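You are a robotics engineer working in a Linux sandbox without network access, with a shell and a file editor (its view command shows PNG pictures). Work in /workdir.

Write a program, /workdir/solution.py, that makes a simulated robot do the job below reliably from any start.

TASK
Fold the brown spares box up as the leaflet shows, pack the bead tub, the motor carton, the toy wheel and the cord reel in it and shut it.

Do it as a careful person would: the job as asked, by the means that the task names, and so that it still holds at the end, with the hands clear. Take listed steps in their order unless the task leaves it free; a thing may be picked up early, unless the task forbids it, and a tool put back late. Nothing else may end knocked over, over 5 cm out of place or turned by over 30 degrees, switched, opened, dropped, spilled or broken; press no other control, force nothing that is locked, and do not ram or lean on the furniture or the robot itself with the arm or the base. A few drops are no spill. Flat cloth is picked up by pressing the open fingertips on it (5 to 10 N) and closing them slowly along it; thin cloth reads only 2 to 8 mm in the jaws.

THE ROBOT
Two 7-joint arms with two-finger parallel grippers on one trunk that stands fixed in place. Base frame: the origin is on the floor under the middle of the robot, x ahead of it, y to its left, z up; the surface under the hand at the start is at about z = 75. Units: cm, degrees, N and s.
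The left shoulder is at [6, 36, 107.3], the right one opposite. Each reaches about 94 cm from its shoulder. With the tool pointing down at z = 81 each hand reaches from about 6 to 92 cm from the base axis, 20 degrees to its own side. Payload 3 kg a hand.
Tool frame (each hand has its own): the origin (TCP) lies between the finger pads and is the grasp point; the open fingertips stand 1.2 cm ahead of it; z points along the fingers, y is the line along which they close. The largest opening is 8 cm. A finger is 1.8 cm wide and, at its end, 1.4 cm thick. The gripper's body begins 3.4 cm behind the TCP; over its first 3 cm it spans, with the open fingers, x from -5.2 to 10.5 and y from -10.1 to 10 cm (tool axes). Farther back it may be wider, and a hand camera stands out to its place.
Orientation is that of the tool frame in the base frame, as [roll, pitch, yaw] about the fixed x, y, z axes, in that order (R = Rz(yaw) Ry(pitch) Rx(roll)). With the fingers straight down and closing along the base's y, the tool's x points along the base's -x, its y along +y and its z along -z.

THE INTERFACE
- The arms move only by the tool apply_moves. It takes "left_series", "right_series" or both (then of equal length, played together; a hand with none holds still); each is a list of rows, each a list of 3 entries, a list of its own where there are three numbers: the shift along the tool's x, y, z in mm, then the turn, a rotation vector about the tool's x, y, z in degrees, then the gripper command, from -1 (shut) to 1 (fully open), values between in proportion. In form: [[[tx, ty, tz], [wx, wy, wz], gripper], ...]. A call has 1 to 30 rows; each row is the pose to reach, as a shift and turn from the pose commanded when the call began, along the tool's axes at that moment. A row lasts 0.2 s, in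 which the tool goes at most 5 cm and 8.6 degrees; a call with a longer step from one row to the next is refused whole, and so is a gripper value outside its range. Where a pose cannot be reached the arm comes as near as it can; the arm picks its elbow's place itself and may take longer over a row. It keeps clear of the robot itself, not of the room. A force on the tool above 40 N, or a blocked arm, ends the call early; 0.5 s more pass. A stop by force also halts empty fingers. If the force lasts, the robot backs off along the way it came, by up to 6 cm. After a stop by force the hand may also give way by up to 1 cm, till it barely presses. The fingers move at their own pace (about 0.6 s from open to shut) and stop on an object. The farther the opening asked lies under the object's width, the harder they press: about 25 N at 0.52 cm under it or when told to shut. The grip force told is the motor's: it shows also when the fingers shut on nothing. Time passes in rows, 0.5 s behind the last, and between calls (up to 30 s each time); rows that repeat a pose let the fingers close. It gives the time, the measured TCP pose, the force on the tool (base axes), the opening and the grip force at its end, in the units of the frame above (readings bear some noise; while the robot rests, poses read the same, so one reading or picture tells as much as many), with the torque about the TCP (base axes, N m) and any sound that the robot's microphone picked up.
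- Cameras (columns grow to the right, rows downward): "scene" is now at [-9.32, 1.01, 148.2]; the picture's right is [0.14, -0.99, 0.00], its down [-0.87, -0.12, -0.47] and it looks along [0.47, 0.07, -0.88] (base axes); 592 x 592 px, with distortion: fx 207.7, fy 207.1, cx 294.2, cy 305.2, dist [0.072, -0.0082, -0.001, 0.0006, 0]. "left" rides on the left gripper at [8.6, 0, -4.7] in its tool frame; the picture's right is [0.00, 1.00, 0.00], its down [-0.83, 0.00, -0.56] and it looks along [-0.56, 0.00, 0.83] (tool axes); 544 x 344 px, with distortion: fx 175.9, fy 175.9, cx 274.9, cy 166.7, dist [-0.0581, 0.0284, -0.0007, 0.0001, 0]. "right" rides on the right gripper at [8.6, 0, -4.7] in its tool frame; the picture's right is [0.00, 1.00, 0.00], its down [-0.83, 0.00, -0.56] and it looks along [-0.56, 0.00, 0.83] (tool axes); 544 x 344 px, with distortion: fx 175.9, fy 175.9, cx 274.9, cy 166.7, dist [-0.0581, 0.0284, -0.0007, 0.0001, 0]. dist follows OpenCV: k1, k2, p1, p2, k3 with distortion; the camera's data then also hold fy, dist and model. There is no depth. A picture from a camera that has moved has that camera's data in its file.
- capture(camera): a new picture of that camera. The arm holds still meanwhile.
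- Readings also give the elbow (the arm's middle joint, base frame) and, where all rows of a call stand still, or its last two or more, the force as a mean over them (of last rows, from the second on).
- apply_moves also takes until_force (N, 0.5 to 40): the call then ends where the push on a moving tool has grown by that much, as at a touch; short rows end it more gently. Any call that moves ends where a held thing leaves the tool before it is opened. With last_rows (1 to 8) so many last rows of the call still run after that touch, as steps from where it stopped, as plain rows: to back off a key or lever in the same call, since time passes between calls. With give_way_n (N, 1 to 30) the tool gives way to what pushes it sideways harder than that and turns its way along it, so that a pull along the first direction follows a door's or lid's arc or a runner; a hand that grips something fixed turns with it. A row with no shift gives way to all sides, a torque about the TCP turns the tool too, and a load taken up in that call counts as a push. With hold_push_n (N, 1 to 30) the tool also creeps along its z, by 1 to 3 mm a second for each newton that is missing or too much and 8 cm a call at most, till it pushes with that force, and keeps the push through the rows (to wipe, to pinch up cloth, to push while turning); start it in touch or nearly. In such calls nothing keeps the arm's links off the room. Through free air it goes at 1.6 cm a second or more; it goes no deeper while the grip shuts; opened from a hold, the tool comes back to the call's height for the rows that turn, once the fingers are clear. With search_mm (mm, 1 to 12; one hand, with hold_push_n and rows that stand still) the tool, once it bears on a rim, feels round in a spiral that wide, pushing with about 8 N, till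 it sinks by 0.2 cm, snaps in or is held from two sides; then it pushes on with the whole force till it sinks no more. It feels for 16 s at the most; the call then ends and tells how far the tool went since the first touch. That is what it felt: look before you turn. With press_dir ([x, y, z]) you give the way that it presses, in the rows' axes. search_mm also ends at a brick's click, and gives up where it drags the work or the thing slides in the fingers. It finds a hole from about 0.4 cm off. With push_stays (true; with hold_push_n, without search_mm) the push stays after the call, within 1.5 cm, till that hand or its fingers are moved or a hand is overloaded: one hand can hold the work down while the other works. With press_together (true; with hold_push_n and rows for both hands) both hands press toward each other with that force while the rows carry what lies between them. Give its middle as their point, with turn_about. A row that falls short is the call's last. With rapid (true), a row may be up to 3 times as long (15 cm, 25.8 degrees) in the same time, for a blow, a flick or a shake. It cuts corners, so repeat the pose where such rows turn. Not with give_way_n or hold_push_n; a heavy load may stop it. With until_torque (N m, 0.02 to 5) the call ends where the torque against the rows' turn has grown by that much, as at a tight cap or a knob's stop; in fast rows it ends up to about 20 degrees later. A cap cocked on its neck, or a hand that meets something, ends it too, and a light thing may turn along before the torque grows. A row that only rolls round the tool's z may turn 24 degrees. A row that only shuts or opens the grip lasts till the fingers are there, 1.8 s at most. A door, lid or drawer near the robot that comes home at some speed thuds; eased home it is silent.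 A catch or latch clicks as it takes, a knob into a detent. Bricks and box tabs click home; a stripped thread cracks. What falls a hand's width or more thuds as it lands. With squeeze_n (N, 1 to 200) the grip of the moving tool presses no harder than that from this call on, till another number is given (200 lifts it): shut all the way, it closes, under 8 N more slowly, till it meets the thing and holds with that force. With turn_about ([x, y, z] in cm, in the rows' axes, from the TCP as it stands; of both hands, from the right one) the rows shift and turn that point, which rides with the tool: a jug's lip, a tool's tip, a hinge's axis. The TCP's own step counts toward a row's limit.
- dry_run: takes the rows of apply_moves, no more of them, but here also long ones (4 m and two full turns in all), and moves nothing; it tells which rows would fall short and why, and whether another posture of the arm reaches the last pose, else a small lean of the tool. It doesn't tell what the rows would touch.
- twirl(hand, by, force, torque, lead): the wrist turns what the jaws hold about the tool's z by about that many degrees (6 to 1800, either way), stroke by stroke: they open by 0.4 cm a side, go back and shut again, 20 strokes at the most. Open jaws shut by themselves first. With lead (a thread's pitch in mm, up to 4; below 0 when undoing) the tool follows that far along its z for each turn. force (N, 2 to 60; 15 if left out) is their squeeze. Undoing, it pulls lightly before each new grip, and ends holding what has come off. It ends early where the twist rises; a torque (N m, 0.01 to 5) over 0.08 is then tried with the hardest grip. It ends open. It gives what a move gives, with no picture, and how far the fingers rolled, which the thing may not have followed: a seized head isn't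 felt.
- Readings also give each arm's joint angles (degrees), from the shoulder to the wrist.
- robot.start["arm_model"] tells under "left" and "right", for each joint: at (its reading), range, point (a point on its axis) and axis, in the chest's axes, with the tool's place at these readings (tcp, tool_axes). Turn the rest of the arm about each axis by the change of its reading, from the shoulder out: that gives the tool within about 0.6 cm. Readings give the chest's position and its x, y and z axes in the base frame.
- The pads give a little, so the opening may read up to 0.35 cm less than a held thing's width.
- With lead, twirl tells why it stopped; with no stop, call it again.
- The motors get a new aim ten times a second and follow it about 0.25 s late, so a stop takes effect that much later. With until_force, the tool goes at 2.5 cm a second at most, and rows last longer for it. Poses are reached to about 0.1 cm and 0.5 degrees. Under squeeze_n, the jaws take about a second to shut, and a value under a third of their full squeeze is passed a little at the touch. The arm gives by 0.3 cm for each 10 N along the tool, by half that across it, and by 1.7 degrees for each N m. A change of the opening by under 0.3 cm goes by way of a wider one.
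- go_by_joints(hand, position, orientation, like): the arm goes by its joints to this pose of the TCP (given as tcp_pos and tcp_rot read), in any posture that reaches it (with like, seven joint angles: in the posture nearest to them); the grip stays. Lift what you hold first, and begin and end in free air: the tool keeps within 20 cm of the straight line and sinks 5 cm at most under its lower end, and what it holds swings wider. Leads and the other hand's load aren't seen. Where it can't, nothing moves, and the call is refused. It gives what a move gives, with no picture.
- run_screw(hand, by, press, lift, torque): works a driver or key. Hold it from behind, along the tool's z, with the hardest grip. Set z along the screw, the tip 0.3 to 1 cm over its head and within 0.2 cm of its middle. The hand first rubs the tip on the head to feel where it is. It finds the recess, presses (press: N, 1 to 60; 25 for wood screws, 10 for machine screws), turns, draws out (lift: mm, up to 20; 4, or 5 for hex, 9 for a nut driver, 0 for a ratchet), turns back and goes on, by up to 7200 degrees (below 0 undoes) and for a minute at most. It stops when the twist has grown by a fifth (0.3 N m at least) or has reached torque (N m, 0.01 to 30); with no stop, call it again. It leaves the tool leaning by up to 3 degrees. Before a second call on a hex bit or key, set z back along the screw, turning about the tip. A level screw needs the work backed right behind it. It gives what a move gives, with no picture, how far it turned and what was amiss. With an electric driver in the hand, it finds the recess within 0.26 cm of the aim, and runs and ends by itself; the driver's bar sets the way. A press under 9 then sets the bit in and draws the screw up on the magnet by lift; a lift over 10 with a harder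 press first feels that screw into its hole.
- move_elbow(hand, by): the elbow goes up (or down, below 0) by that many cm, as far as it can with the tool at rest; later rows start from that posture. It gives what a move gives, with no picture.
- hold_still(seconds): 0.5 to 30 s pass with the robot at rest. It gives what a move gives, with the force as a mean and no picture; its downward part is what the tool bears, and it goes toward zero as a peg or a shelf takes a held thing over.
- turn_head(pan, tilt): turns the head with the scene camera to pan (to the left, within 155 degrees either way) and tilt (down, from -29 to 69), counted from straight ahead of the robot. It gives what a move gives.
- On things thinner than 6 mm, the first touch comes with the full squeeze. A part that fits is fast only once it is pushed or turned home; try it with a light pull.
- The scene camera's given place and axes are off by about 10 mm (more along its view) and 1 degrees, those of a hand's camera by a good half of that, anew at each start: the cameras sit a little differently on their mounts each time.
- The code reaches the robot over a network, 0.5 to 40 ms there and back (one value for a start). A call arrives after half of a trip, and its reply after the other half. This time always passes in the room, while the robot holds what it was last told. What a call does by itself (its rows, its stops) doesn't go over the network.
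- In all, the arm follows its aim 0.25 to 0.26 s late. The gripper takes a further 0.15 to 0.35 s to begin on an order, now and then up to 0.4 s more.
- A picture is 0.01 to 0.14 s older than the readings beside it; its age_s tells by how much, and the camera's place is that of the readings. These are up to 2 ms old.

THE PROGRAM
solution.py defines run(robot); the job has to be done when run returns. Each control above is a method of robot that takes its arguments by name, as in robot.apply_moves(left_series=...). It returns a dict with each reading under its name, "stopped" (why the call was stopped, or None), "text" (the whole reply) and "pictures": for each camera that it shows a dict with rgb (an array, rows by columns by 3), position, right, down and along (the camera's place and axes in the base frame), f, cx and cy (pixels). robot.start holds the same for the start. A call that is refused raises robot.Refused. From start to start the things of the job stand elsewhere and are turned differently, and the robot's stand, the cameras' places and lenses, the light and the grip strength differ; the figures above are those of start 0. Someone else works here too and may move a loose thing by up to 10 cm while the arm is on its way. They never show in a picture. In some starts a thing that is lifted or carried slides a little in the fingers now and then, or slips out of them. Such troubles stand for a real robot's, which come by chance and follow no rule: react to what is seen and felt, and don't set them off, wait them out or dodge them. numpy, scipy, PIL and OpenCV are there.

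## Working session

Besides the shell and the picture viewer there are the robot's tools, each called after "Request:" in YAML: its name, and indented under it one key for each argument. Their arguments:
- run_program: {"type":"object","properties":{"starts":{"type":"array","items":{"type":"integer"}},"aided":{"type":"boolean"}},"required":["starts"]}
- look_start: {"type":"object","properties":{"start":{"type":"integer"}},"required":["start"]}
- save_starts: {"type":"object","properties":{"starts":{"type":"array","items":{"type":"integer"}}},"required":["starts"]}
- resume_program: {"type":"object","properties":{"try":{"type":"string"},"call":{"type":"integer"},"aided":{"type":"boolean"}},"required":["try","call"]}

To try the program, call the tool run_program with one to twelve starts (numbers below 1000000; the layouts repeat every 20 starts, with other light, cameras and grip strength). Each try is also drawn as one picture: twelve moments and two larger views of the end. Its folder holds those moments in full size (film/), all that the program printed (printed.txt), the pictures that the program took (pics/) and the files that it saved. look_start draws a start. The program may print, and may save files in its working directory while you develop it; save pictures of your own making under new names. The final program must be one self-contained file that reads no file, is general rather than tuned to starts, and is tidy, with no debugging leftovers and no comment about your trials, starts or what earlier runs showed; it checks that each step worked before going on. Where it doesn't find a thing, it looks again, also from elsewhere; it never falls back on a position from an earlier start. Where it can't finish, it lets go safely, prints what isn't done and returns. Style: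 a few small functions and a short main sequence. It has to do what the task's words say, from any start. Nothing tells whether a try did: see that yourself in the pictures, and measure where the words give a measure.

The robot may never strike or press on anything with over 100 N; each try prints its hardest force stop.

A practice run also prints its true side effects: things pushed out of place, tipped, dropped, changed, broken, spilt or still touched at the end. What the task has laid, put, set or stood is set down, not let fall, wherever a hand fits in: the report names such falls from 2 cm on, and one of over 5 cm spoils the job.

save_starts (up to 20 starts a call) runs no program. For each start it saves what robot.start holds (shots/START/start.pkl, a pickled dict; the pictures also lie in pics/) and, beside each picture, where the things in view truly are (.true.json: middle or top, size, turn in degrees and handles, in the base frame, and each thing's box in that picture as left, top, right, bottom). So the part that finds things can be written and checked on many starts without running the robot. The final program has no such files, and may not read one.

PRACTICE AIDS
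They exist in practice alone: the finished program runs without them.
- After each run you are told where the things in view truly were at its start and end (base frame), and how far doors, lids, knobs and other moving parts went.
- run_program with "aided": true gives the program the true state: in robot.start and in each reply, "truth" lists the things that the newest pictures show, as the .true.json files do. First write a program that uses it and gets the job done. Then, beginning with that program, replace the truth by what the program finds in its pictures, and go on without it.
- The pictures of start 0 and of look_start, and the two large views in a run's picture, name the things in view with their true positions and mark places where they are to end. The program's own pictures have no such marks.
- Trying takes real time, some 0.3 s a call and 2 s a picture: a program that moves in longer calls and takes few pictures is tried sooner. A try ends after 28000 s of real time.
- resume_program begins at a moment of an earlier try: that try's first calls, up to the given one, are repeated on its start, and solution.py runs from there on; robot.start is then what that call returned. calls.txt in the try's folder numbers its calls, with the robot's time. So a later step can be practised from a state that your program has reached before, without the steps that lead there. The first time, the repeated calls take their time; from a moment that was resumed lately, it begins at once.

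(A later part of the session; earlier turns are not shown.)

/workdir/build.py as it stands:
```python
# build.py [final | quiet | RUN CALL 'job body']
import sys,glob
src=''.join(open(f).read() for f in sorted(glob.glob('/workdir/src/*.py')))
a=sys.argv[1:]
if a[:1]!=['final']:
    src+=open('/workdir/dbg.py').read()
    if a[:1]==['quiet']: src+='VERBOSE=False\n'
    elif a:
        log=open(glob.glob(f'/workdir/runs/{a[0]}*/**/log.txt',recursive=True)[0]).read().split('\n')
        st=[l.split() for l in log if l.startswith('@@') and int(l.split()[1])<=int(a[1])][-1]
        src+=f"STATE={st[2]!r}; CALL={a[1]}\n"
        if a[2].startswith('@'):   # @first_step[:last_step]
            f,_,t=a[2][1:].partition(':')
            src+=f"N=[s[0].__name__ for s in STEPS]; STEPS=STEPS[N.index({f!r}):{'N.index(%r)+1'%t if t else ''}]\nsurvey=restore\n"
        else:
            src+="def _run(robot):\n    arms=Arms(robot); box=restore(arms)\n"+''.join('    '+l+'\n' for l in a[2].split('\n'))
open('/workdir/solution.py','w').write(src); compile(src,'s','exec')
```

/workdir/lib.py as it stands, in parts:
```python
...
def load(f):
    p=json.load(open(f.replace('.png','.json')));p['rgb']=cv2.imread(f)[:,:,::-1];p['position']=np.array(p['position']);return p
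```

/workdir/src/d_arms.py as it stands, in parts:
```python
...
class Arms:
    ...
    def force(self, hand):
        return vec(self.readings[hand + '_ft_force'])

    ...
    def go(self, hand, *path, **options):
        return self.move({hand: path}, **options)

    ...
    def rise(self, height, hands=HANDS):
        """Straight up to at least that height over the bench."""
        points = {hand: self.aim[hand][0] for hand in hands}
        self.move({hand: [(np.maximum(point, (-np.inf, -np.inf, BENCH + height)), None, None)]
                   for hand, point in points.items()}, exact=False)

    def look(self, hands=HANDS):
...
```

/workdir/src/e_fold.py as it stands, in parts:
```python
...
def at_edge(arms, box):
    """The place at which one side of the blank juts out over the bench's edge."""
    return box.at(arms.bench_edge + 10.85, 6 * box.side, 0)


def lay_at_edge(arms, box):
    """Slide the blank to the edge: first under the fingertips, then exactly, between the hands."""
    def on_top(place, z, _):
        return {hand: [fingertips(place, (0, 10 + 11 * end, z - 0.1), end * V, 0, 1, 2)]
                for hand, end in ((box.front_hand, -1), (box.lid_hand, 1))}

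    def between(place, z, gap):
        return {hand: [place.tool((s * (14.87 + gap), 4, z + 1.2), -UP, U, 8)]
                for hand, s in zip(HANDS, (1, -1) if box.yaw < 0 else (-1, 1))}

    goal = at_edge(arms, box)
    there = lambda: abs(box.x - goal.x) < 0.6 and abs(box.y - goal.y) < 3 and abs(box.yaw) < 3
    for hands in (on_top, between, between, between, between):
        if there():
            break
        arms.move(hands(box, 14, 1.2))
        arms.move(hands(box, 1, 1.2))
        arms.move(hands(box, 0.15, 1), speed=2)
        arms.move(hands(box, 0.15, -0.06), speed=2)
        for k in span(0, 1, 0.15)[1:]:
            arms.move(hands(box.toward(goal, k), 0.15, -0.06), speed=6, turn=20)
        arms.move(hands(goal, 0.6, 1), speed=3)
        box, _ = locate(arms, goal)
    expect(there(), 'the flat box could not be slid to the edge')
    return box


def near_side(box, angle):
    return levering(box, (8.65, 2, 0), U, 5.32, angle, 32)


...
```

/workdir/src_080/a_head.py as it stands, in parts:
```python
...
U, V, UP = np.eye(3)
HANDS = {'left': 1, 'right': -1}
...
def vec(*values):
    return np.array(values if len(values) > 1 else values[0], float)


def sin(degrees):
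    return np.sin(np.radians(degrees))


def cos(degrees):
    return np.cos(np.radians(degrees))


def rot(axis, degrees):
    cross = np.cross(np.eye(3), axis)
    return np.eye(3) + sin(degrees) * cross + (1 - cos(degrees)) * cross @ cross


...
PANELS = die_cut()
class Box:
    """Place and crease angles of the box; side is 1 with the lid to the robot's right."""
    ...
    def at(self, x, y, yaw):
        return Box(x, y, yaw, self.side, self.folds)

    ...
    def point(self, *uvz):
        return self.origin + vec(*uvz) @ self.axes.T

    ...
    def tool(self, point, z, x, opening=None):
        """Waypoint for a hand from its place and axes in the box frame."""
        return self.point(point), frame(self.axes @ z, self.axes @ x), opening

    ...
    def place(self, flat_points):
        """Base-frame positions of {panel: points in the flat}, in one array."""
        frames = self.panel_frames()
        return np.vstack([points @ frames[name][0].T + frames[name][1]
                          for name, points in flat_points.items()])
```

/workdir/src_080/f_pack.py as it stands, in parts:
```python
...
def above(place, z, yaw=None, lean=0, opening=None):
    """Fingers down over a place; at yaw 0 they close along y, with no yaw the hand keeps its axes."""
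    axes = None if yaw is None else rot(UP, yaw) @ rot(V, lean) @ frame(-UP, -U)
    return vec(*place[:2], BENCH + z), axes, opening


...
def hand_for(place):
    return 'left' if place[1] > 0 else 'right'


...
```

```bash
cd /workdir && grep -h "lay_at_edge" runs/086_start122/log.txt | grep STOP | cut -c1-250; ls shots | head -30; python3 - <<'E'
import json,glob
f=sorted(glob.glob('/workdir/shots/2/**/*.true.json',recursive=True))
print(f)
for t in json.load(open(f[0])) if isinstance(json.load(open(f[0])),list) else json.load(open(f[0])).values():
    print(t)
E
cat edges.json
```

```text
0
1
10
11
12
13
14
15
16
17
18
19
2
3
4
5
6
7
8
9
['/workdir/shots/2/pics/000_left.true.json', '/workdir/shots/2/pics/000_right.true.json', '/workdir/shots/2/pics/000_scene.true.json']
0.0
[{'name': 'brown spares box', 'centre': [46.9, 4.8, 75.1], 'size': [17.3, 16.3, 0.3], 'yaw': -170.0, 'tilt': 0, 'foot_top_z': [75.0, 75.3], 'box': [62, -23, 205, 63]}, {'name': 'bead tub', 'centre': [47.3, 42.4, 76.3], 'size': [4.6, 4.6, 2.6], 'yaw': 158.0, 'tilt': 0, 'foot_top_z': [75.0, 77.6], 'box': [372, -14, 411, 4]}, {'name': 'brown spares box inside', 'top': [47.0, 4.7, 75.3], 'size': [14.6, 12.6], 'yaw': -170.0}, {'name': 'motor carton', 'centre': [33.0, 35.8, 76.3], 'size': [5.6, 4.0, 2.6], 'yaw': 28.0, 'tilt': 0, 'foot_top_z': [75.0, 77.6]}, {'name': 'toy wheel', 'centre': [36.8, -35.6, 76.0], 'size': [5.4, 5.4, 2.0], 'yaw': -29.0, 'tilt': 0, 'foot_top_z': [75.0, 77.0]}, {'name': 'cord reel', 'centre': [55.2, -36.5, 76.3], 'size': [3.8, 3.8, 2.6], 'yaw': -41.0, 'tilt': 0, 'foot_top_z': [75.0, 77.6]}, {'name': 'brown spares box left lid wing', 'centre': [60.7, -14.6, 75.1], 'handles': [[62.5, -15.5, 75.1]], 'moves': 'turns', 'axis': [0.17, -0.99, 0.0], 'pivot': [58.6, -14.6, 75.1], 'now':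 0.0, 'shut_open': [90.0, 0.0], 'box': [4, 60, 91, 104]}, {'name': 'brown spares box lid', 'centre': [50.5, -16.0, 75.1], 'moves': 'turns', 'axis': [-0.99, -0.17, 0.0], 'pivot': [49.2, -8.4, 75.1], 'now': 0.0, 'shut_open': [90.0, 0.0], 'box': [-69, -52, 89, 82]}, {'name': 'brown spares box lid flap', 'centre': [52.2, -25.7, 75.1], 'handles': [[52.5, -27.2, 75.1]], 'moves': 'turns', 'axis': [-0.99, -0.17, 0.0], 'pivot': [51.8, -23.5, 75.1], 'now': 0.0, 'shut_open': [90.0, 0.0], 'box': [-42, 41, -4, 73]}, {'name': 'leaflet', 'centre': [74.2, 9.6, 88.3], 'size': [42.0, 19.3, 26.5], 'yaw': -92.0, 'tilt': 0, 'foot_top_z': [75.0, 101.5], 'box': [-45, 98, 310, 308]}, {'name': 'brown spares box left back ear', 'centre': [59.9, -3.8, 75.1], 'handles': [[59.3, -6.3, 75.1]], 'moves': 'turns', 'axis': [-0.99, -0.17, 0.0], 'pivot': [59.5, -0.9, 75.1], 'now': 0.0, 'shut_open': [90.0, 0.0], 'box': [90, 63, 137, 96]}, {'name': 'brown spares box back wall', 'centre': [48.8, -5.8, 75.1], 'moves': 'turns', 'axis': [-0.99, -0.17, 0.0], 'pivot': [48.3, -3.2, 75.1], 'now': -0.0, 'shut_open': [90.0, 0.0], 'box': [10, -33, 118, 68]}, {'name': 'brown spares box left front ear', 'centre': [56.2, 17.3, 75.1], 'handles': [[54.8, 19.4, 75.1]], 'moves': 'turns', 'axis': [0.99, 0.17, 0.0], 'pivot': [56.8, 14.5, 75.1], 'now': -0.0, 'shut_open': [90.0, 0.0], 'box': [203, 37, 244, 76]}, {'name': 'brown spares box right lid wing', 'centre': [40.5, -18.1, 75.1], 'handles': [[39.1, -19.6, 75.1]], 'moves': 'turns', 'axis': [-0.17, 0.99, 0.0], 'pivot': [42.5, -17.4, 75.1], 'now': 0.0, 'shut_open': [90.0, 0.0]}, {'name': 'brown spares box left side', 'centre': [58.1, 6.8, 75.1], 'moves': 'turns', 'axis': [0.17, -0.99, 0.0], 'pivot': [55.5, 6.3, 75.1], 'now': -0.0, 'shut_open': [90.0, 0.0], 'box': [119, 43, 215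, 94]}, {'name': 'brown spares box inner wall', 'centre': [44.1, 21.3, 75.1], 'handles': [[43.8, 23.1, 75.1]], 'moves': 'turns', 'axis': [0.99, 0.17, 0.0], 'pivot': [44.5, 18.8, 75.1], 'now': -0.0, 'shut_open': [90.0, 0.0], 'box': [228, -12, 269, 32]}]
{"0": [-0.008196285189126268, 30.94187223888293], "1": [-0.005594055374593005, 42.74783794788266], "2": [0.011975680784754215, 25.58047820977872], "3": [-0.0018882602545970866, 34.85048090523331], "4": [-0.011771792019238168, 40.43658182471982], "5": [0.018546706860161633, 35.75910341991195], "6": [-0.009603841536614399, 37.13839615846331], "7": [-0.008323089175655033, 43.34022139988768], "8": [-0.011285193482731598, 34.73346069157871], "9": [-0.006521879367809689, 41.2985506934737], "10": [0.015546928156893647, 32.97573344006397], "11": [0.006975364401560022, 36.594731677273565], "12": [-0.015760961810466455, 28.699578500707183], "13": [0.017671068427370536, 43.59767106842724], "14": [-0.02016864002423545, 36.48025296003629], "15": [-0.006799519807922985, 34.549200480192006], "16": [0.022290516206482126, 43.35429051620635], "17": [0.010330298796309992, 32.80959393902571], "18": [-0.00787280822294309, 44.085436156763485], "19": [0.00640816326530615, 24.871428571428538]}
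```

```bash
cd /workdir && grep -h "STOP" runs/086_start122/log.txt | grep limit | cut -c1-250; cat > t12.py <<'E'
import json,glob,sys,numpy as np
exec(open('src/a_head.py').read())
E=json.load(open('edges.json'))
for s in range(20):
    T={}
    for f in glob.glob(f'shots/{s}/pics/*.true.json'):
        j=json.load(open(f))
        for t in [v for v in j.values() if isinstance(v,list)][0]: T[t['name']]=t
    b=T['brown spares box']; lf=T['leaflet']; lid=T['brown spares box lid']
    side=1 if lid['centre'][1]<b['centre'][1] else -1
    yaw=(b['yaw']+90)%180-90
    box=Box(*b['centre'][:2],yaw,side)
    pts=box.place(  {n:np.pad(PANELS[n][3],((0,0),(0,1))) for n in PANELS})
    R=rot(UP,lf['yaw']); loc=lambda p:(vec(p)-lf['centre'])@R
    def clear(p):
        q=np.abs(loc(p)[:,:2])-vec(lf['size'][:2])/2
        return np.min(np.where((q<0).all(1),q.max(1),np.linalg.norm(np.maximum(q,0),axis=1)))
    def palm(u,v,lean=0):
        return box.point([(u+du,v+dv,0) for du in (-5.2,0) for dv in np.linspace(-10,10,11)])
    edge=E[str(s)][1]
    print(s,'side',side,'box',b['centre'][:2],yaw,'pull room %.1f'%(box.x-edge-10.85),'leaf',lf['centre'][:2],lf['yaw'],'front-edge %.1f'%(lf['centre'][0]-9.65-edge),'blank clear %.1f'%clear(pts),'palm %.1f'%clear(palm(-16.07,4)),'finger %.1f'%clear(box.point([(-17,v,0) for v in (-1.4,9.4)])))
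E
python3 t12.py
```

```text
207 fold_ears:658 app L[ -0. -16.9 1.5]f2w7.98   STOP stopped in row 5 (left hand): the force on the tool passed its limit at 40 N (the readings are from after the  [16,19,2,154,-7,7,-63]Traceback (most recent call last):
  File "/workdir/t12.py", line 9, in <module>
    b=T['brown spares box']; lf=T['leaflet']; lid=T['brown spares box lid']
                                ~^^^^^^^^^^^
KeyError: 'leaflet'
```

```bash
cd /workdir && sed -i "s/b=T\['brown spares box'\]; lf=T\['leaflet'\]; /\n    if 'leaflet' not in T: print(s,'no leaflet'); continue\n    b=T['brown spares box']; lf=T['leaflet']; /" t12.py && python3 t12.py; grep -H "passed its limit" runs/0[789]*/log.txt | sed 's/runs.//; s/.log.txt//; s/the force on the tool passed its limit//; s/(the readings.*\(\[[-0-9,]*\]\)/\1/' | cut -c1-200
```

```text
0 no leaflet
1 no leaflet
2 side 1 box [46.9, 4.8] 10.0 pull room 10.5 leaf [74.2, 9.6] -92.0 front-edge 39.0 blank clear 1.4 palm -6.0 finger -1.1
3 side 1 box [51.9, 2.8] 12.0 pull room 6.2 leaf [87.5, -3.0] -90.0 front-edge 43.0 blank clear 8.2 palm 2.2 finger 7.4
4 no leaflet
5 no leaflet
6 no leaflet
7 no leaflet
8 no leaflet
9 no leaflet
10 no leaflet
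11 no leaflet
12 side 1 box [49.7, 8.2] -5.0 pull room 10.2 leaf [79.8, -4.1] -86.0 front-edge 41.5 blank clear 4.5 palm -2.4 finger 2.5
13 no leaflet
14 no leaflet
15 no leaflet
16 no leaflet
17 side 1 box [45.9, 17.2] -11.0 pull room 2.2 leaf [77.3, 9.5] -87.0 front-edge 34.8 blank clear 5.1 palm -0.8 finger 4.5
18 no leaflet
19 side 1 box [43.0, 5.1] -2.0 pull room 7.3 leaf [73.6, 10.3] -100.0 front-edge 39.1 blank clear 4.3 palm -2.9 finger 1.4
071_start26:122 fold_ears:617 app R[-6.4 -3.9 4.4]f1w0.29 RFE=148 box=[54.0,-5.4,75.2],-4,0  STOP stopped in row 21 (left hand):  at 40 N [37,35,-11,115,12,32,81]
079_start102:417 set_down:1011 app L[ 3.4 -3.6 6.5]f5w3.94 box=[48.1,-7.3,75.1],79,0 carton=[52.1,3.5,79.7],3  STOP stopped in row 28 (left hand):  at 46 N [56,30,-21,123,24,30,17]
079_start111:191 fold_ears:644 app R[ 0.1 -16.9 1.5]f1w7.99   STOP stopped in row 2 (right hand):  at 40 N [2,27,11,138,-18,16,-58]
079_start111:283 grasp_front_wall:765 app R[-0.3 -7.6 6.7]f6w3.89 BW=24 IW=94 WT=85 box=[52.9,-8.5,75.2],-5,0  STOP stopped in row 9 (right hand):  at 61 N [9,23,15,132,-16,27,39]
079_start111:296 grasp_front_wall:765 app R[ 0. -7.7 6.8]f7w3.54 IW=92 WT=88 box=[52.2,-12.1,75.1],-8,0  STOP stopped in row 9 (right hand):  at 40 N [6,20,15,137,-13,24,36]
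079_start117:102 lay_at_edge:594 app L[16.9 18.7 1.4]f1w7.98 R[-13.1 12.9 1.3]f1w7.99   STOP stopped in row 1 (right hand):  at 40 N [15,45,22,106,-28,35,55]
080_start100:265 seat_tabs:731 app L[-0.3 -7.6 2.4]f5w1.26 box=[48.4,5.6,75.1],-177,0  STOP stopped in row 8 (left hand):  at 42 N [59,28,-26,138,20,21,20]
080_start104:117 raise_near_side:614 app R[6.4 1.8 3.7]f4w8.00 RBE=-1 RFE=-1 RS=135 box=[51.9,5.3,75.1],-178,0  STOP stopped in row 3 (left hand):  at 40 N [30,30,15,126,-95,27,-51]
080_start119:165 raise_near_side:616 app R[6.4 2. 3.6]f4w8.00 RBE=-10 RFE=-10 RS=134 box=[37.1,5.5,75.1],-178,0  STOP stopped in row 4 (left hand):  at 40 N [114,33,-52,143,-66,4,-46]
083_start100:261 _run:1258 app L[-0.1 -7.9 2.4]f1w1.03 IW=109 WT=71 box=[48.3,5.8,75.1],-177,0  STOP stopped in row 1 (left hand):  at 40 N [60,28,-26,138,21,21,19]
085_start119:180 raise_far_side:640 app L[-15.9 0. 1.9]f0w7.93 R[11. 2.9 1.5]f2w8.01   STOP stopped in row 19 (right hand):  at 40 N [-46,-46,133,144,74,11,21]
086_start122:207 fold_ears:658 app L[ -0. -16.9 1.5]f2w7.98   STOP stopped in row 5 (left hand):  at 40 N [16,19,2,154,-7,7,-63]
088_start118:96 lay_at_edge:595 app L[ 2.5 -1.1 1.5]f1w4.00 R[-10. 20.9 1.5]f2w3.96 box=[60.0,11.8,75.1],150,0  STOP stopped in row 2 (left hand):  at 40 N [28,34,5,122,-6,24,55]
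090_start118:96 _run:1280 app L[ 2.5 -1.1 1.5]f0w3.96 R[-10. 20.9 1.5]f1w3.98 BW=-0 FL=0 FW=0 IW=0 LBE=0 LID=0 LW=0 RFE=0 RS=0 WT=0 box=[60.0,11.8,75.1],150,0 carton=[55.4,48.5,76.3],0 reel=[52.4,-49.
090_start118:97 _run:1280 app L[2.9 1.6 1.5]f1w3.97 R[-12.3 21.3 1.5]f3w3.98 box=[59.6,11.1,75.2],153,0  STOP stopped in row 4 (right hand):  at 40 N [24,34,6,122,-8,24,46]
091_start120:284 seat_tabs:751 app L[-0.2 -7.8 2.5]f3w1.09 IW=117 WT=62.3  STOP stopped in row 2 (left hand):  at 40 N [59,27,-26,138,20,21,19]
091_start134:105 lay_at_edge:595 app L[1.3 1.6 1.5]f2w1.95 R[-4.9 22.7 1.5]f2w1.98 box=[51.9,7.8,75.1],140,0  STOP stopped in row 2 (right hand):  at 40 N [13,23,17,147,-33,12,0]
091_start134:127 lay_at_edge:595 app L[3.6 4. 1.5]f2w2.02 R[-9.8 21.7 1.5]f1w2.01 box=[48.7,6.3,75.1],161,0  STOP stopped in row 2 (right hand):  at 40 N [-1,26,22,143,-36,16,-34]
091_start134:149 lay_at_edge:595 app L[2.6 0.1 1.5]f1w2.03 R[-4.1 21.1 1.5]f1w2.03 box=[47.6,5.9,75.1],170,0  STOP stopped in row 1 (right hand):  at 40 N [9,25,14,143,-25,14,-43]
091_start138:97 lay_at_edge:595 app L[-1.9 7.9 1.5]f3w1.95 R[-15.2 25.4 1.5]f4w1.97 box=[59.2,9.7,75.1],150,0  STOP stopped in row 3 (right hand):  at 40 N [12,31,13,129,-18,22,-40]
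```

```bash
cd /workdir && cat > /tmp/body.txt <<'E'
hand=hand_for(box.origin)
for opening,v,z,speed in ((8,0,0.15,6),(0,0,0.15,6),(4,0,0.15,6),(8,0,0.0,6),(8,6,0.15,3)):
    n=0; fs=[]
    for k in range(8):
        t=LOG.T['brown spares box']; b=box.at(t['centre'][0],t['centre'][1],(t['yaw']+90)%180-90)
        p=b.point(0,v,0); d=-5*U*(1 if k%2==0 else -1)
        try:
            arms.go(hand,above(p,4,0,0,opening),above(p,2,0))
            arms.go(hand,above(p,z+1.2,0),speed=2)
            arms.go(hand,above(p+d,z+1.2,0),speed=speed)
            fs.append(round(arms.force(hand)[2]))
        except Stuck: n+=1
        arms.rise(4,[hand]); arms.go(hand,above(p,14,0)); arms.look([hand])
        t=LOG.T['brown spares box']; fs.append((round(t['centre'][0]-b.x,1),round(t['centre'][1]-b.y,1),round((t['yaw']-b.yaw+90)%180-90)))
    print(opening,v,z,speed,'spikes',n,fs)
E
python3 build.py 091_start134 98 "$(cat /tmp/body.txt)"
```

```text
(no output)
```

Request:
resume_program:
  try: "091_start134"
  call: 98
  aided: true

```text
start 134: the program ran to its end; ended at 347 s after 240 calls; force stops 16, the hardest at 40 N; side effects: spares flap is still touched; picture: runs/092_start134/film.png
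truly, at the start (base frame, cm): brown spares box middle [53.2, 8.8, 75.1], turned 134.0 degrees; bead tub middle [43.8, 41.8, 76.3], turned 68.0 degrees; brown spares box inside top [53.0, 8.7, 75.3], turned 134.0 degrees; motor carton middle [52.9, 38.1, 76.3], turned 40.0 degrees; toy wheel middle [41.3, -27.0, 76.0], turned -117.0 degrees; cord reel middle [63.8, -29.6, 76.3], turned 22.0 degrees; brown spares box left back ear middle [53.2, -6.8, 75.1], turned to 0.0 degrees (shut 90.0, open 0.0); brown spares box left side middle [61.0, 0.6, 75.1], turned to -0.0 degrees (shut 90.0, open 0.0); brown spares box left lid wing middle [44.8, -13.5, 75.1], turned to 0.0 degrees (shut 90.0, open 0.0); leaflet middle [86.9, -5.9, 88.3], turned -85.0 degrees; brown spares box right front ear middle [53.1, 24.4, 75.1], turned to -0.0 degrees (shut 90.0, open 0.0); brown spares box inner wall middle [65.3, 20.4, 75.1], turned to -0.0 degrees (shut 90.0, open 0.0); brown spares box wall top middle [63.1, 18.4, 75.1], turned to -0.0 degrees (shut 90.0, open 0.0); brown spares box front wall middle [61.0, 16.3, 75.1], turned to -0.0 degrees (shut 90.0, open 0.0); brown spares box back wall middle [45.4, 1.3, 75.1], turned to -0.0 degrees (shut 90.0, open 0.0); brown spares box left front ear middle [68.7, 8.1, 75.1], turned to -0.0 degrees (shut 90.0, open 0.0)
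truly, at the end (base frame, cm): brown spares box middle [39.7, 6.4, 75.2], turned 132.0 degrees; bead tub middle [41.0, 46.8, 76.3], turned 62.0 degrees; brown spares box inside top [39.6, 6.3, 75.4], turned 132.0 degrees; motor carton middle [52.6, 48.6, 76.3], turned 41.0 degrees; toy wheel middle [43.2, -49.0, 76.0], turned -117.0 degrees; cord reel middle [59.0, -49.2, 76.3], turned 22.0 degrees; brown spares box back wall middle [31.6, -0.8, 75.1], turned to -0.0 degrees (shut 90.0, open 0.0); brown spares box right back ear middle [24.2, 7.7, 75.1], turned to 1.0 degrees (shut 90.0, open 0.0); brown spares box right side middle [32.2, 14.9, 75.2], turned to 1.1 degrees (shut 90.0, open 0.0); brown spares box lid middle [23.9, -7.6, 74.7], turned to -1.9 degrees (shut 90.0, open 0.0); brown spares box left back ear middle [39.2, -9.2, 75.2], turned to 0.3 degrees (shut 90.0, open 0.0); brown spares box right lid wing middle [16.9, -0.2, 74.7], turned to 1.4 degrees (shut 90.0, open 0.0); brown spares box left side middle [47.2, -2.0, 75.3], turned to 0.5 degrees (shut 90.0, open 0.0); brown spares box left lid wing middle [30.5, -15.5, 74.8], turned to 0.5 degrees (shut 90.0, open 0.0); brown spares box front wall middle [47.8, 13.6, 75.3], turned to -0.0 degrees (shut 90.0, open 0.0); brown spares box right front ear middle [40.2, 22.0, 75.3], turned to 0.3 degrees (shut 90.0, open 0.0)
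truly, parts that move: brown spares box left back ear turns from 90 (shut) to 0 (open) degrees: 0 at the start, 0 to 0.4 on the way, 0.3 at the end; brown spares box left side turns from 90 (shut) to 0 (open) degrees: -0 at the start, -0 to 0.5 on the way, 0.5 at the end; brown spares box left lid wing turns from 90 (shut) to 0 (open) degrees: 0 at the start, 0 to 0.6 on the way, 0.5 at the end; brown spares box right front ear turns from 90 (shut) to 0 (open) degrees: -0 at the start, -0 to 0.3 on the way, 0.3 at the end; brown spares box inner wall turns from 90 (shut) to 0 (open) degrees: -0 at the start, -0 to -0 on the way, -0 at the end; brown spares box wall top turns from 90 (shut) to 0 (open) degrees: -0 at the start, -0 to -0 on the way, 0 at the end; brown spares box front wall turns from 90 (shut) to 0 (open) degrees: -0 at the start, -0.2 to 0.2 on the way, -0 at the end; brown spares box back wall turns from 90 (shut) to 0 (open) degrees: -0 at the start, -1.7 to 2.3 on the way, -0 at the end
84 app L[10.5 12.7 1.5]f1w4.01 box=[36.0,7.5,75.2],143,0  STOP stopped in row 4 (left hand): the force on the tool passed its limit at 40 N (the readings are from after the stop); the commanded pose is now the measured one [27,22,11,149,-24,10,60]
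215 !! a hand met something
227 _run:1284 app L[10.2 12.5 1.5]f1w3.98 box=[35.9,7.4,75.2],144,0  STOP stopped in row 4 (left hand): the force on the tool passed its limit at 40 N (the readings are from after the stop); the commanded pose is now the measured one [23,22,14,148,-28,11,63]
227 !! a hand met something
4 0 0.15 6 spikes 3 [4, (-2.6, 0.0, 1), (0.6, -0.2, 0), 0, (-1.5, -0.1, 0), (1.4, -0.1, 0), 0, (-1.2, 0.0, 1), (1.2, -0.1, 0), 2, (-1.4, -0.1, -1), 7, (3.8, 0.1, -7)]
245 _run:1284 app L[12. 14.8 1.5]f1w8.01 box=[34.8,7.2,75.1],132,3  STOP stopped in row 5 (left hand): the force on the tool passed its limit at 40 N (the readings are from after the stop); the commanded pose is now the measured one [20,22,18,151,-39,11,75]
245 !! a hand met something
251 _run:1284 app L[10.9 13.7 1.5]f5w8.01 box=[35.6,7.2,75.1],132,0  STOP stopped in row 3 (left hand): the force on the tool passed its limit at 40 N (the readings are from after the stop); the commanded pose is now the measured one [17,23,19,149,-38,12,72]
251 !! a hand met something
263 _run:1284 app L[11.8 15. 1.5]f3w8.01 box=[33.6,7.0,75.1],131,3  STOP stopped in row 3 (left hand): the force on the tool passed its limit at 40 N (the readings are from after the stop); the commanded pose is now the measured one [14,23,23,150,-46,13,80]
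263 !! a hand met something
275 _run:1284 app L[11. 14.3 1.5]f2w8.00 BW=-1 box=[33.8,6.8,75.1],131,0  STOP stopped in row 5 (left hand): the force on the tool passed its limit at 40 N (the readings are from after the stop); the commanded pose is now the measured one [11,24,25,148,-46,14,79]
275 !! a hand met something
287 _run:1284 app L[12.5 16.1 1.4]f1w8.01 box=[32.7,6.7,75.0],131,3  STOP stopped in row 2 (left hand): the force on the tool passed its limit at 40 N (the readings are from after the stop); the commanded pose is now the measured one [14,23,24,150,-49,12,84]
287 !! a hand met something
8 0 0.0 6 spikes 5 [(-3.5, -0.2, -4), (0.8, 0.0, 0), 3, (-2.2, -0.1, -1), (0.2, -0.1, 0), 1, (-2.0, -0.1, 0), (2.2, -0.1, 0), 3, (-1.3, -0.1, 0), (0.2, 0.0, 0)]
8 6 0.15 3 spikes 0 [1, (-0.1, 0.0, 0), 4, (0.9, 0.0, 0), 1, (0.0, 0.0, 0), 6, (1.6, 0.0, 0), 0, (-0.1, 0.0, 0), 7, (2.2, -0.1, 1), 0, (-0.9, -0.1, 0), 5, (3.4, -0.1, 0)]
```

```bash
cd /workdir && ls runs/086_start122 runs/086_start122/film; grep -ho "LEAF=[^ ]*" runs/08[68]*/log.txt | head -0; grep -l leaflet runs/086_start122/pics/*.json | head -3
```

```text
runs/086_start122:
calls.txt
film
film.png
log.txt
pics
printed.txt
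solution.py

runs/086_start122/film:
00_0s.png
01_38s.png
02_72s.png
03_93s.png
04_132s.png
05_187s.png
06_280s.png
07_388s.png
08_537s.png
09_634s.png
10_740s.png
11_864s.png
```

View /workdir/runs/086_start122/film.png

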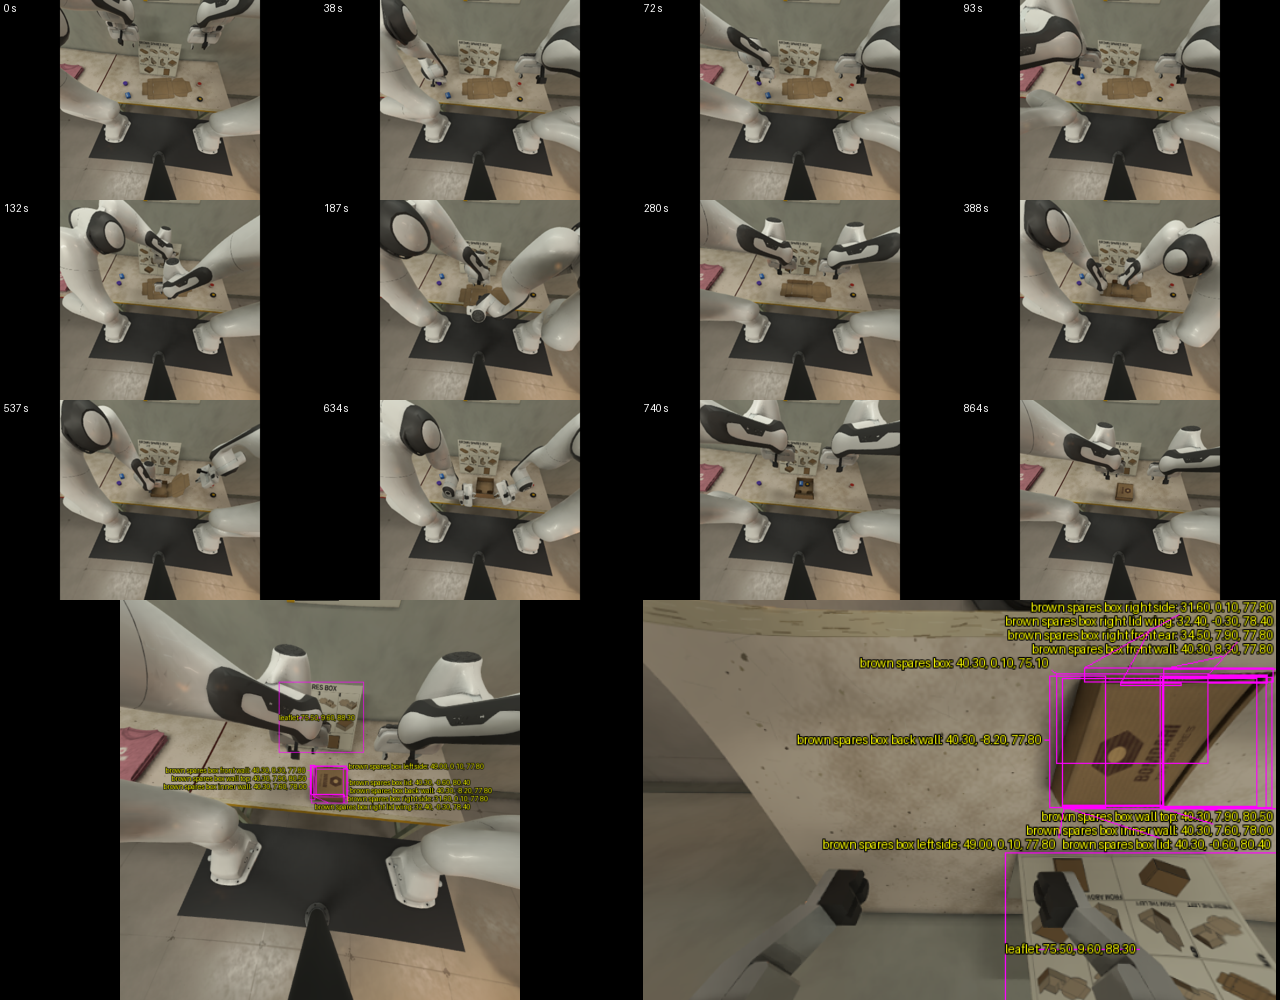

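```bash
cd /workdir && python3 - <<'E'
import re
s=open('src/e_fold.py').read()
a=s.index('def lay_at_edge'); b=s.index('def near_side')
s=s[:a]+'''def lay_at_edge(arms, box):
    """Slide the blank to the edge between the hands.

    If it lies square, its far side may be close to the leaflet: then it is first drawn by its ends.
    """
    def behind_ends(place, z, gap):
        return {hand: [place.tool((u - gap, v, z + 1.2), -UP, U, 0)]
                for hand, u, v in ((box.front_hand, -9.2, -16), (box.lid_hand, -8.5, 30.6))}

    def between(place, z, gap):
        return {hand: [place.tool((s * (14.87 + gap), 4, z + 1.2), -UP, U, 8)]
                for hand, s in zip(HANDS, (1, -1) if box.yaw < 0 else (-1, 1))}

    goal = at_edge(arms, box)
    there = lambda: abs(box.x - goal.x) < 0.6 and abs(box.y - goal.y) < 3 and abs(box.yaw) < 3
    for hands in [behind_ends] * (abs(box.yaw) < 20 and box.x > goal.x + 2) + [between] * 4:
'''+s[s.index('        if there():\n            break'):]
open('src/e_fold.py','w').write(s)
E
sed -i 's/\[behind_ends\] \* (abs(box.yaw) < 20 and box.x > goal.x + 2)/[behind_ends] * int(abs(box.yaw) < 20 and box.x > goal.x + 2)/' src/e_fold.py
grep -n "STEP" runs/086_start122/log.txt | head -4; python3 build.py 086_start122 118 'box=lay_at_edge(arms,box)'
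```

```text
18:## STEP clear_bench from 15
162:## STEP start_far_crease from 118
200:## STEP raise_near_side from 149
220:## STEP raise_far_side from 164
```

Request:
resume_program:
  try: "086_start122"
  call: 118
  aided: true

```text
start 122: the program ran to its end; ended at 148 s after 18 calls; force stops 0; side effects: none; picture: runs/093_start122/film.png
truly, at the start (base frame, cm): brown spares box middle [46.9, 4.8, 75.1], turned -170.0 degrees; bead tub middle [47.3, 42.4, 76.3], turned 158.0 degrees; brown spares box inside top [47.0, 4.7, 75.3], turned -170.0 degrees; motor carton middle [33.0, 35.8, 76.3], turned 28.0 degrees; toy wheel middle [36.8, -35.5, 76.0], turned -29.0 degrees; cord reel middle [55.2, -36.4, 76.3], turned -41.0 degrees; brown spares box left lid wing middle [60.7, -14.6, 75.1], turned to 0.0 degrees (shut 90.0, open 0.0); brown spares box lid flap middle [52.2, -25.7, 75.1], turned to 0.0 degrees (shut 90.0, open 0.0); brown spares box lid middle [50.5, -16.0, 75.1], turned to 0.0 degrees (shut 90.0, open 0.0); leaflet middle [74.2, 9.6, 88.3], turned -92.0 degrees; brown spares box left front ear middle [56.2, 17.4, 75.1], turned to -0.0 degrees (shut 90.0, open 0.0); brown spares box inner wall middle [44.1, 21.4, 75.1], turned to -0.0 degrees (shut 90.0, open 0.0); brown spares box left back ear middle [59.9, -3.8, 75.1], turned to 0.0 degrees (shut 90.0, open 0.0); brown spares box wall top middle [44.6, 18.5, 75.1], turned to -0.0 degrees (shut 90.0, open 0.0); brown spares box back wall middle [48.8, -5.8, 75.1], turned to -0.0 degrees (shut 90.0, open 0.0); brown spares box right lid wing middle [40.5, -18.1, 75.1], turned to 0.0 degrees (shut 90.0, open 0.0)
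truly, at the end (base frame, cm): brown spares box middle [36.3, 6.0, 75.2], turned -180.0 degrees; bead tub middle [46.9, 49.0, 76.3], turned 158.0 degrees; brown spares box inside top [36.3, 5.9, 75.3], turned -180.0 degrees; motor carton middle [56.9, 49.0, 76.3], turned 28.0 degrees; toy wheel middle [43.0, -49.0, 76.0], turned -28.0 degrees; cord reel middle [54.6, -49.0, 76.3], turned -41.0 degrees; brown spares box front wall middle [36.3, 16.9, 75.2], turned to -0.1 degrees (shut 90.0, open 0.0); brown spares box wall top middle [36.3, 19.9, 75.1], turned to 0.0 degrees (shut 90.0, open 0.0); brown spares box lid middle [36.3, -15.1, 75.1], turned to 0.0 degrees (shut 90.0, open 0.0); brown spares box inner wall middle [36.3, 22.8, 75.2], turned to 0.1 degrees (shut 90.0, open 0.0); brown spares box lid flap middle [36.3, -24.9, 75.2], turned to 0.0 degrees (shut 90.0, open 0.0); brown spares box right lid wing middle [26.0, -15.4, 75.2], turned to 0.0 degrees (shut 90.0, open 0.0); brown spares box right front ear middle [25.0, 16.8, 75.2], turned to 0.0 degrees (shut 90.0, open 0.0); brown spares box left lid wing middle [46.5, -15.4, 75.2], turned to 0.0 degrees (shut 90.0, open 0.0); brown spares box left front ear middle [47.6, 16.8, 75.2], turned to 0.0 degrees (shut 90.0, open 0.0); brown spares box back wall middle [36.3, -4.8, 75.1], turned to 0.0 degrees (shut 90.0, open 0.0)
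truly, parts that move: brown spares box left lid wing turns from 90 (shut) to 0 (open) degrees: 0 at the start, 0 to 0 on the way, 0 at the end; brown spares box lid flap turns from 90 (shut) to 0 (open) degrees: 0 at the start, 0 to 0 on the way, 0 at the end; brown spares box lid turns from 90 (shut) to 0 (open) degrees: 0 at the start, 0 to 0 on the way, 0 at the end; brown spares box left front ear turns from 90 (shut) to 0 (open) degrees: -0 at the start, -0 to -0 on the way, 0 at the end; brown spares box inner wall turns from 90 (shut) to 0 (open) degrees: -0 at the start, -0 to 0.1 on the way, 0.1 at the end; brown spares box left back ear turns from 90 (shut) to 0 (open) degrees: 0 at the start, 0 to 0 on the way, 0 at the end; brown spares box wall top turns from 90 (shut) to 0 (open) degrees: -0 at the start, -0 to -0 on the way, 0 at the end; brown spares box back wall turns from 90 (shut) to 0 (open) degrees: -0 at the start, -0 to -0 on the way, 0 at the end
136 at [36.3  6.   0.1] e[0.  0.  0.1] sh0.79
```

```bash
cd /workdir && cat > /tmp/body.txt <<'E'
hand = box.front_hand
seat = lambda z, roll=0, opening=0: box.tool((0, -7.82, z), -UP * cos(roll) - V * sin(roll), U, opening)
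arms.heard = ''
arms.go(hand, seat(2.6,0,1.5), speed=1.5)
print(arms.force(hand))
for squeeze in (14, 18):
    arms.go(hand, *[seat(2.6)] * 6, speed=1.5, squeeze_n=squeeze)
    z = 2.0
    for roll in (2, 4, 6, 6, 8, 6):
        arms.go(hand, seat(z, roll), speed=1, turn=8, squeeze_n=4, load=True)
        print(arms.force(hand),arms.readings[hand+'_gripper_force'])
        if arms.heard.count('click') >= 2:
            arms.go(hand, *[(None,None,3)]*4, seat(4,0,3), speed=4, squeeze_n=200); return
        z -= min(0.25, 0.03 * (32 - arms.force(hand)[2]))
    arms.go(hand, seat(2.6), speed=3)
E
python3 build.py 091_start120 280 "$(cat /tmp/body.txt)"
```

```text
(no output)
```

Request:
resume_program:
  try: "091_start120"
  call: 280
  aided: true

```text
start 120: the program ran to its end; ended at 516 s after 14 calls; force stops 0; side effects: none; picture: runs/094_start120/film.png
truly, at the start (base frame, cm): brown spares box middle [47.1, 7.1, 75.1], turned -147.0 degrees; bead tub middle [51.6, 43.5, 76.3], turned 126.0 degrees; brown spares box inside top [47.2, 7.0, 75.3], turned -147.0 degrees; motor carton middle [50.9, 32.9, 76.3], turned -175.0 degrees; toy wheel middle [58.0, -34.1, 76.0], turned 44.0 degrees; cord reel middle [36.0, -24.1, 76.3], turned 169.0 degrees; brown spares box left front ear middle [50.8, 22.3, 75.1], turned to -0.0 degrees (shut 90.0, open 0.0); brown spares box inner wall middle [38.0, 21.2, 75.1], turned to -0.0 degrees (shut 90.0, open 0.0); brown spares box right lid wing middle [50.1, -16.5, 75.1], turned to 0.0 degrees (shut 90.0, open 0.0); brown spares box wall top middle [39.6, 18.7, 75.1], turned to -0.0 degrees (shut 90.0, open 0.0); brown spares box front wall middle [41.2, 16.2, 75.1], turned to -0.0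 degrees (shut 90.0, open 0.0); brown spares box right back ear middle [43.4, -8.0, 75.1], turned to 0.0 degrees (shut 90.0, open 0.0); brown spares box lid middle [58.5, -10.7, 75.1], turned to 0.0 degrees (shut 90.0, open 0.0); brown spares box lid flap middle [63.9, -18.9, 75.1], turned to 0.0 degrees (shut 90.0, open 0.0); brown spares box back wall middle [53.0, -2.0, 75.1], turned to -0.0 degrees (shut 90.0, open 0.0); brown spares box left side middle [56.6, 13.2, 75.1], turned to -0.0 degrees (shut 90.0, open 0.0)
truly, at the end (base frame, cm): brown spares box middle [48.2, 5.9, 75.2], turned -176.0 degrees; bead tub middle [50.9, 49.2, 76.3], turned 126.0 degrees; brown spares box inside top [48.3, 5.8, 75.3], turned -176.0 degrees; motor carton middle [59.1, 53.0, 76.3], turned -175.0 degrees; toy wheel middle [58.8, -49.0, 76.0], turned 44.0 degrees; cord reel middle [43.2, -49.1, 76.3], turned 172.0 degrees; brown spares box inner wall middle [47.8, 13.4, 78.0], turned to 100.0 degrees (shut 90.0, open 0.0); brown spares box front wall middle [47.7, 14.1, 77.8], turned to 89.6 degrees (shut 90.0, open 0.0); brown spares box wall top middle [47.8, 13.8, 80.5], turned to 79.1 degrees (shut 90.0, open 0.0); brown spares box lid middle [49.6, -15.2, 75.1], turned to 0.2 degrees (shut 90.0, open 0.0); brown spares box right front ear middle [42.0, 13.4, 77.9], turned to 89.6 degrees (shut 90.0, open 0.0); brown spares box left front ear middle [53.5, 14.1, 77.9], turned to 89.6 degrees (shut 90.0, open 0.0); brown spares box lid flap middle [50.2, -25.0, 75.2], turned to 0.1 degrees (shut 90.0, open 0.0); brown spares box right lid wing middle [39.4, -16.1, 75.2], turned to 0.5 degrees (shut 90.0, open 0.0); brown spares box left lid wing middle [59.8, -14.8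, 75.2], turned to 1.1 degrees (shut 90.0, open 0.0); brown spares box back wall middle [48.9, -4.9, 75.2], turned to -0.3 degrees (shut 90.0, open 0.0)
truly, parts that move: brown spares box left front ear turns from 90 (shut) to 0 (open) degrees: -0 at the start, -13.3 to 148.8 on the way, 89.6 at the end; brown spares box inner wall turns from 90 (shut) to 0 (open) degrees: -0 at the start, -0 to 125.2 on the way, 100 at the end; brown spares box right lid wing turns from 90 (shut) to 0 (open) degrees: 0 at the start, 0 to 0.6 on the way, 0.5 at the end; brown spares box wall top turns from 90 (shut) to 0 (open) degrees: -0 at the start, -0.2 to 80 on the way, 79.1 at the end; brown spares box front wall turns from 90 (shut) to 0 (open) degrees: -0 at the start, -1.6 to 90.6 on the way, 89.6 at the end; brown spares box right back ear turns from 90 (shut) to 0 (open) degrees: 0 at the start, -24.3 to 149.8 on the way, 88.4 at the end; brown spares box lid turns from 90 (shut) to 0 (open) degrees: 0 at the start, -0.1 to 0.7 on the way, 0.2 at the end; brown spares box lid flap turns from 90 (shut) to 0 (open) degrees: 0 at the start, 0 to 0.1 on the way, 0.1 at the end
[0.9 2.9 8.5]
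[-2.2  2.7 19.6] 14.0
[-6.9  4.7 25.4] 15.3
[-9.3  5.6 32.6] 17.1
[-7.   7.5 32.7] 17.3
[-4.2  5.7 32.8] 19.5
[-6.3  5.6 32.4] 18.8
[-3.8  4.6 17.8] 25.4
[-1.6  5.4 25.5] 6.9
[-5.   5.5 28.2] 5.2
```

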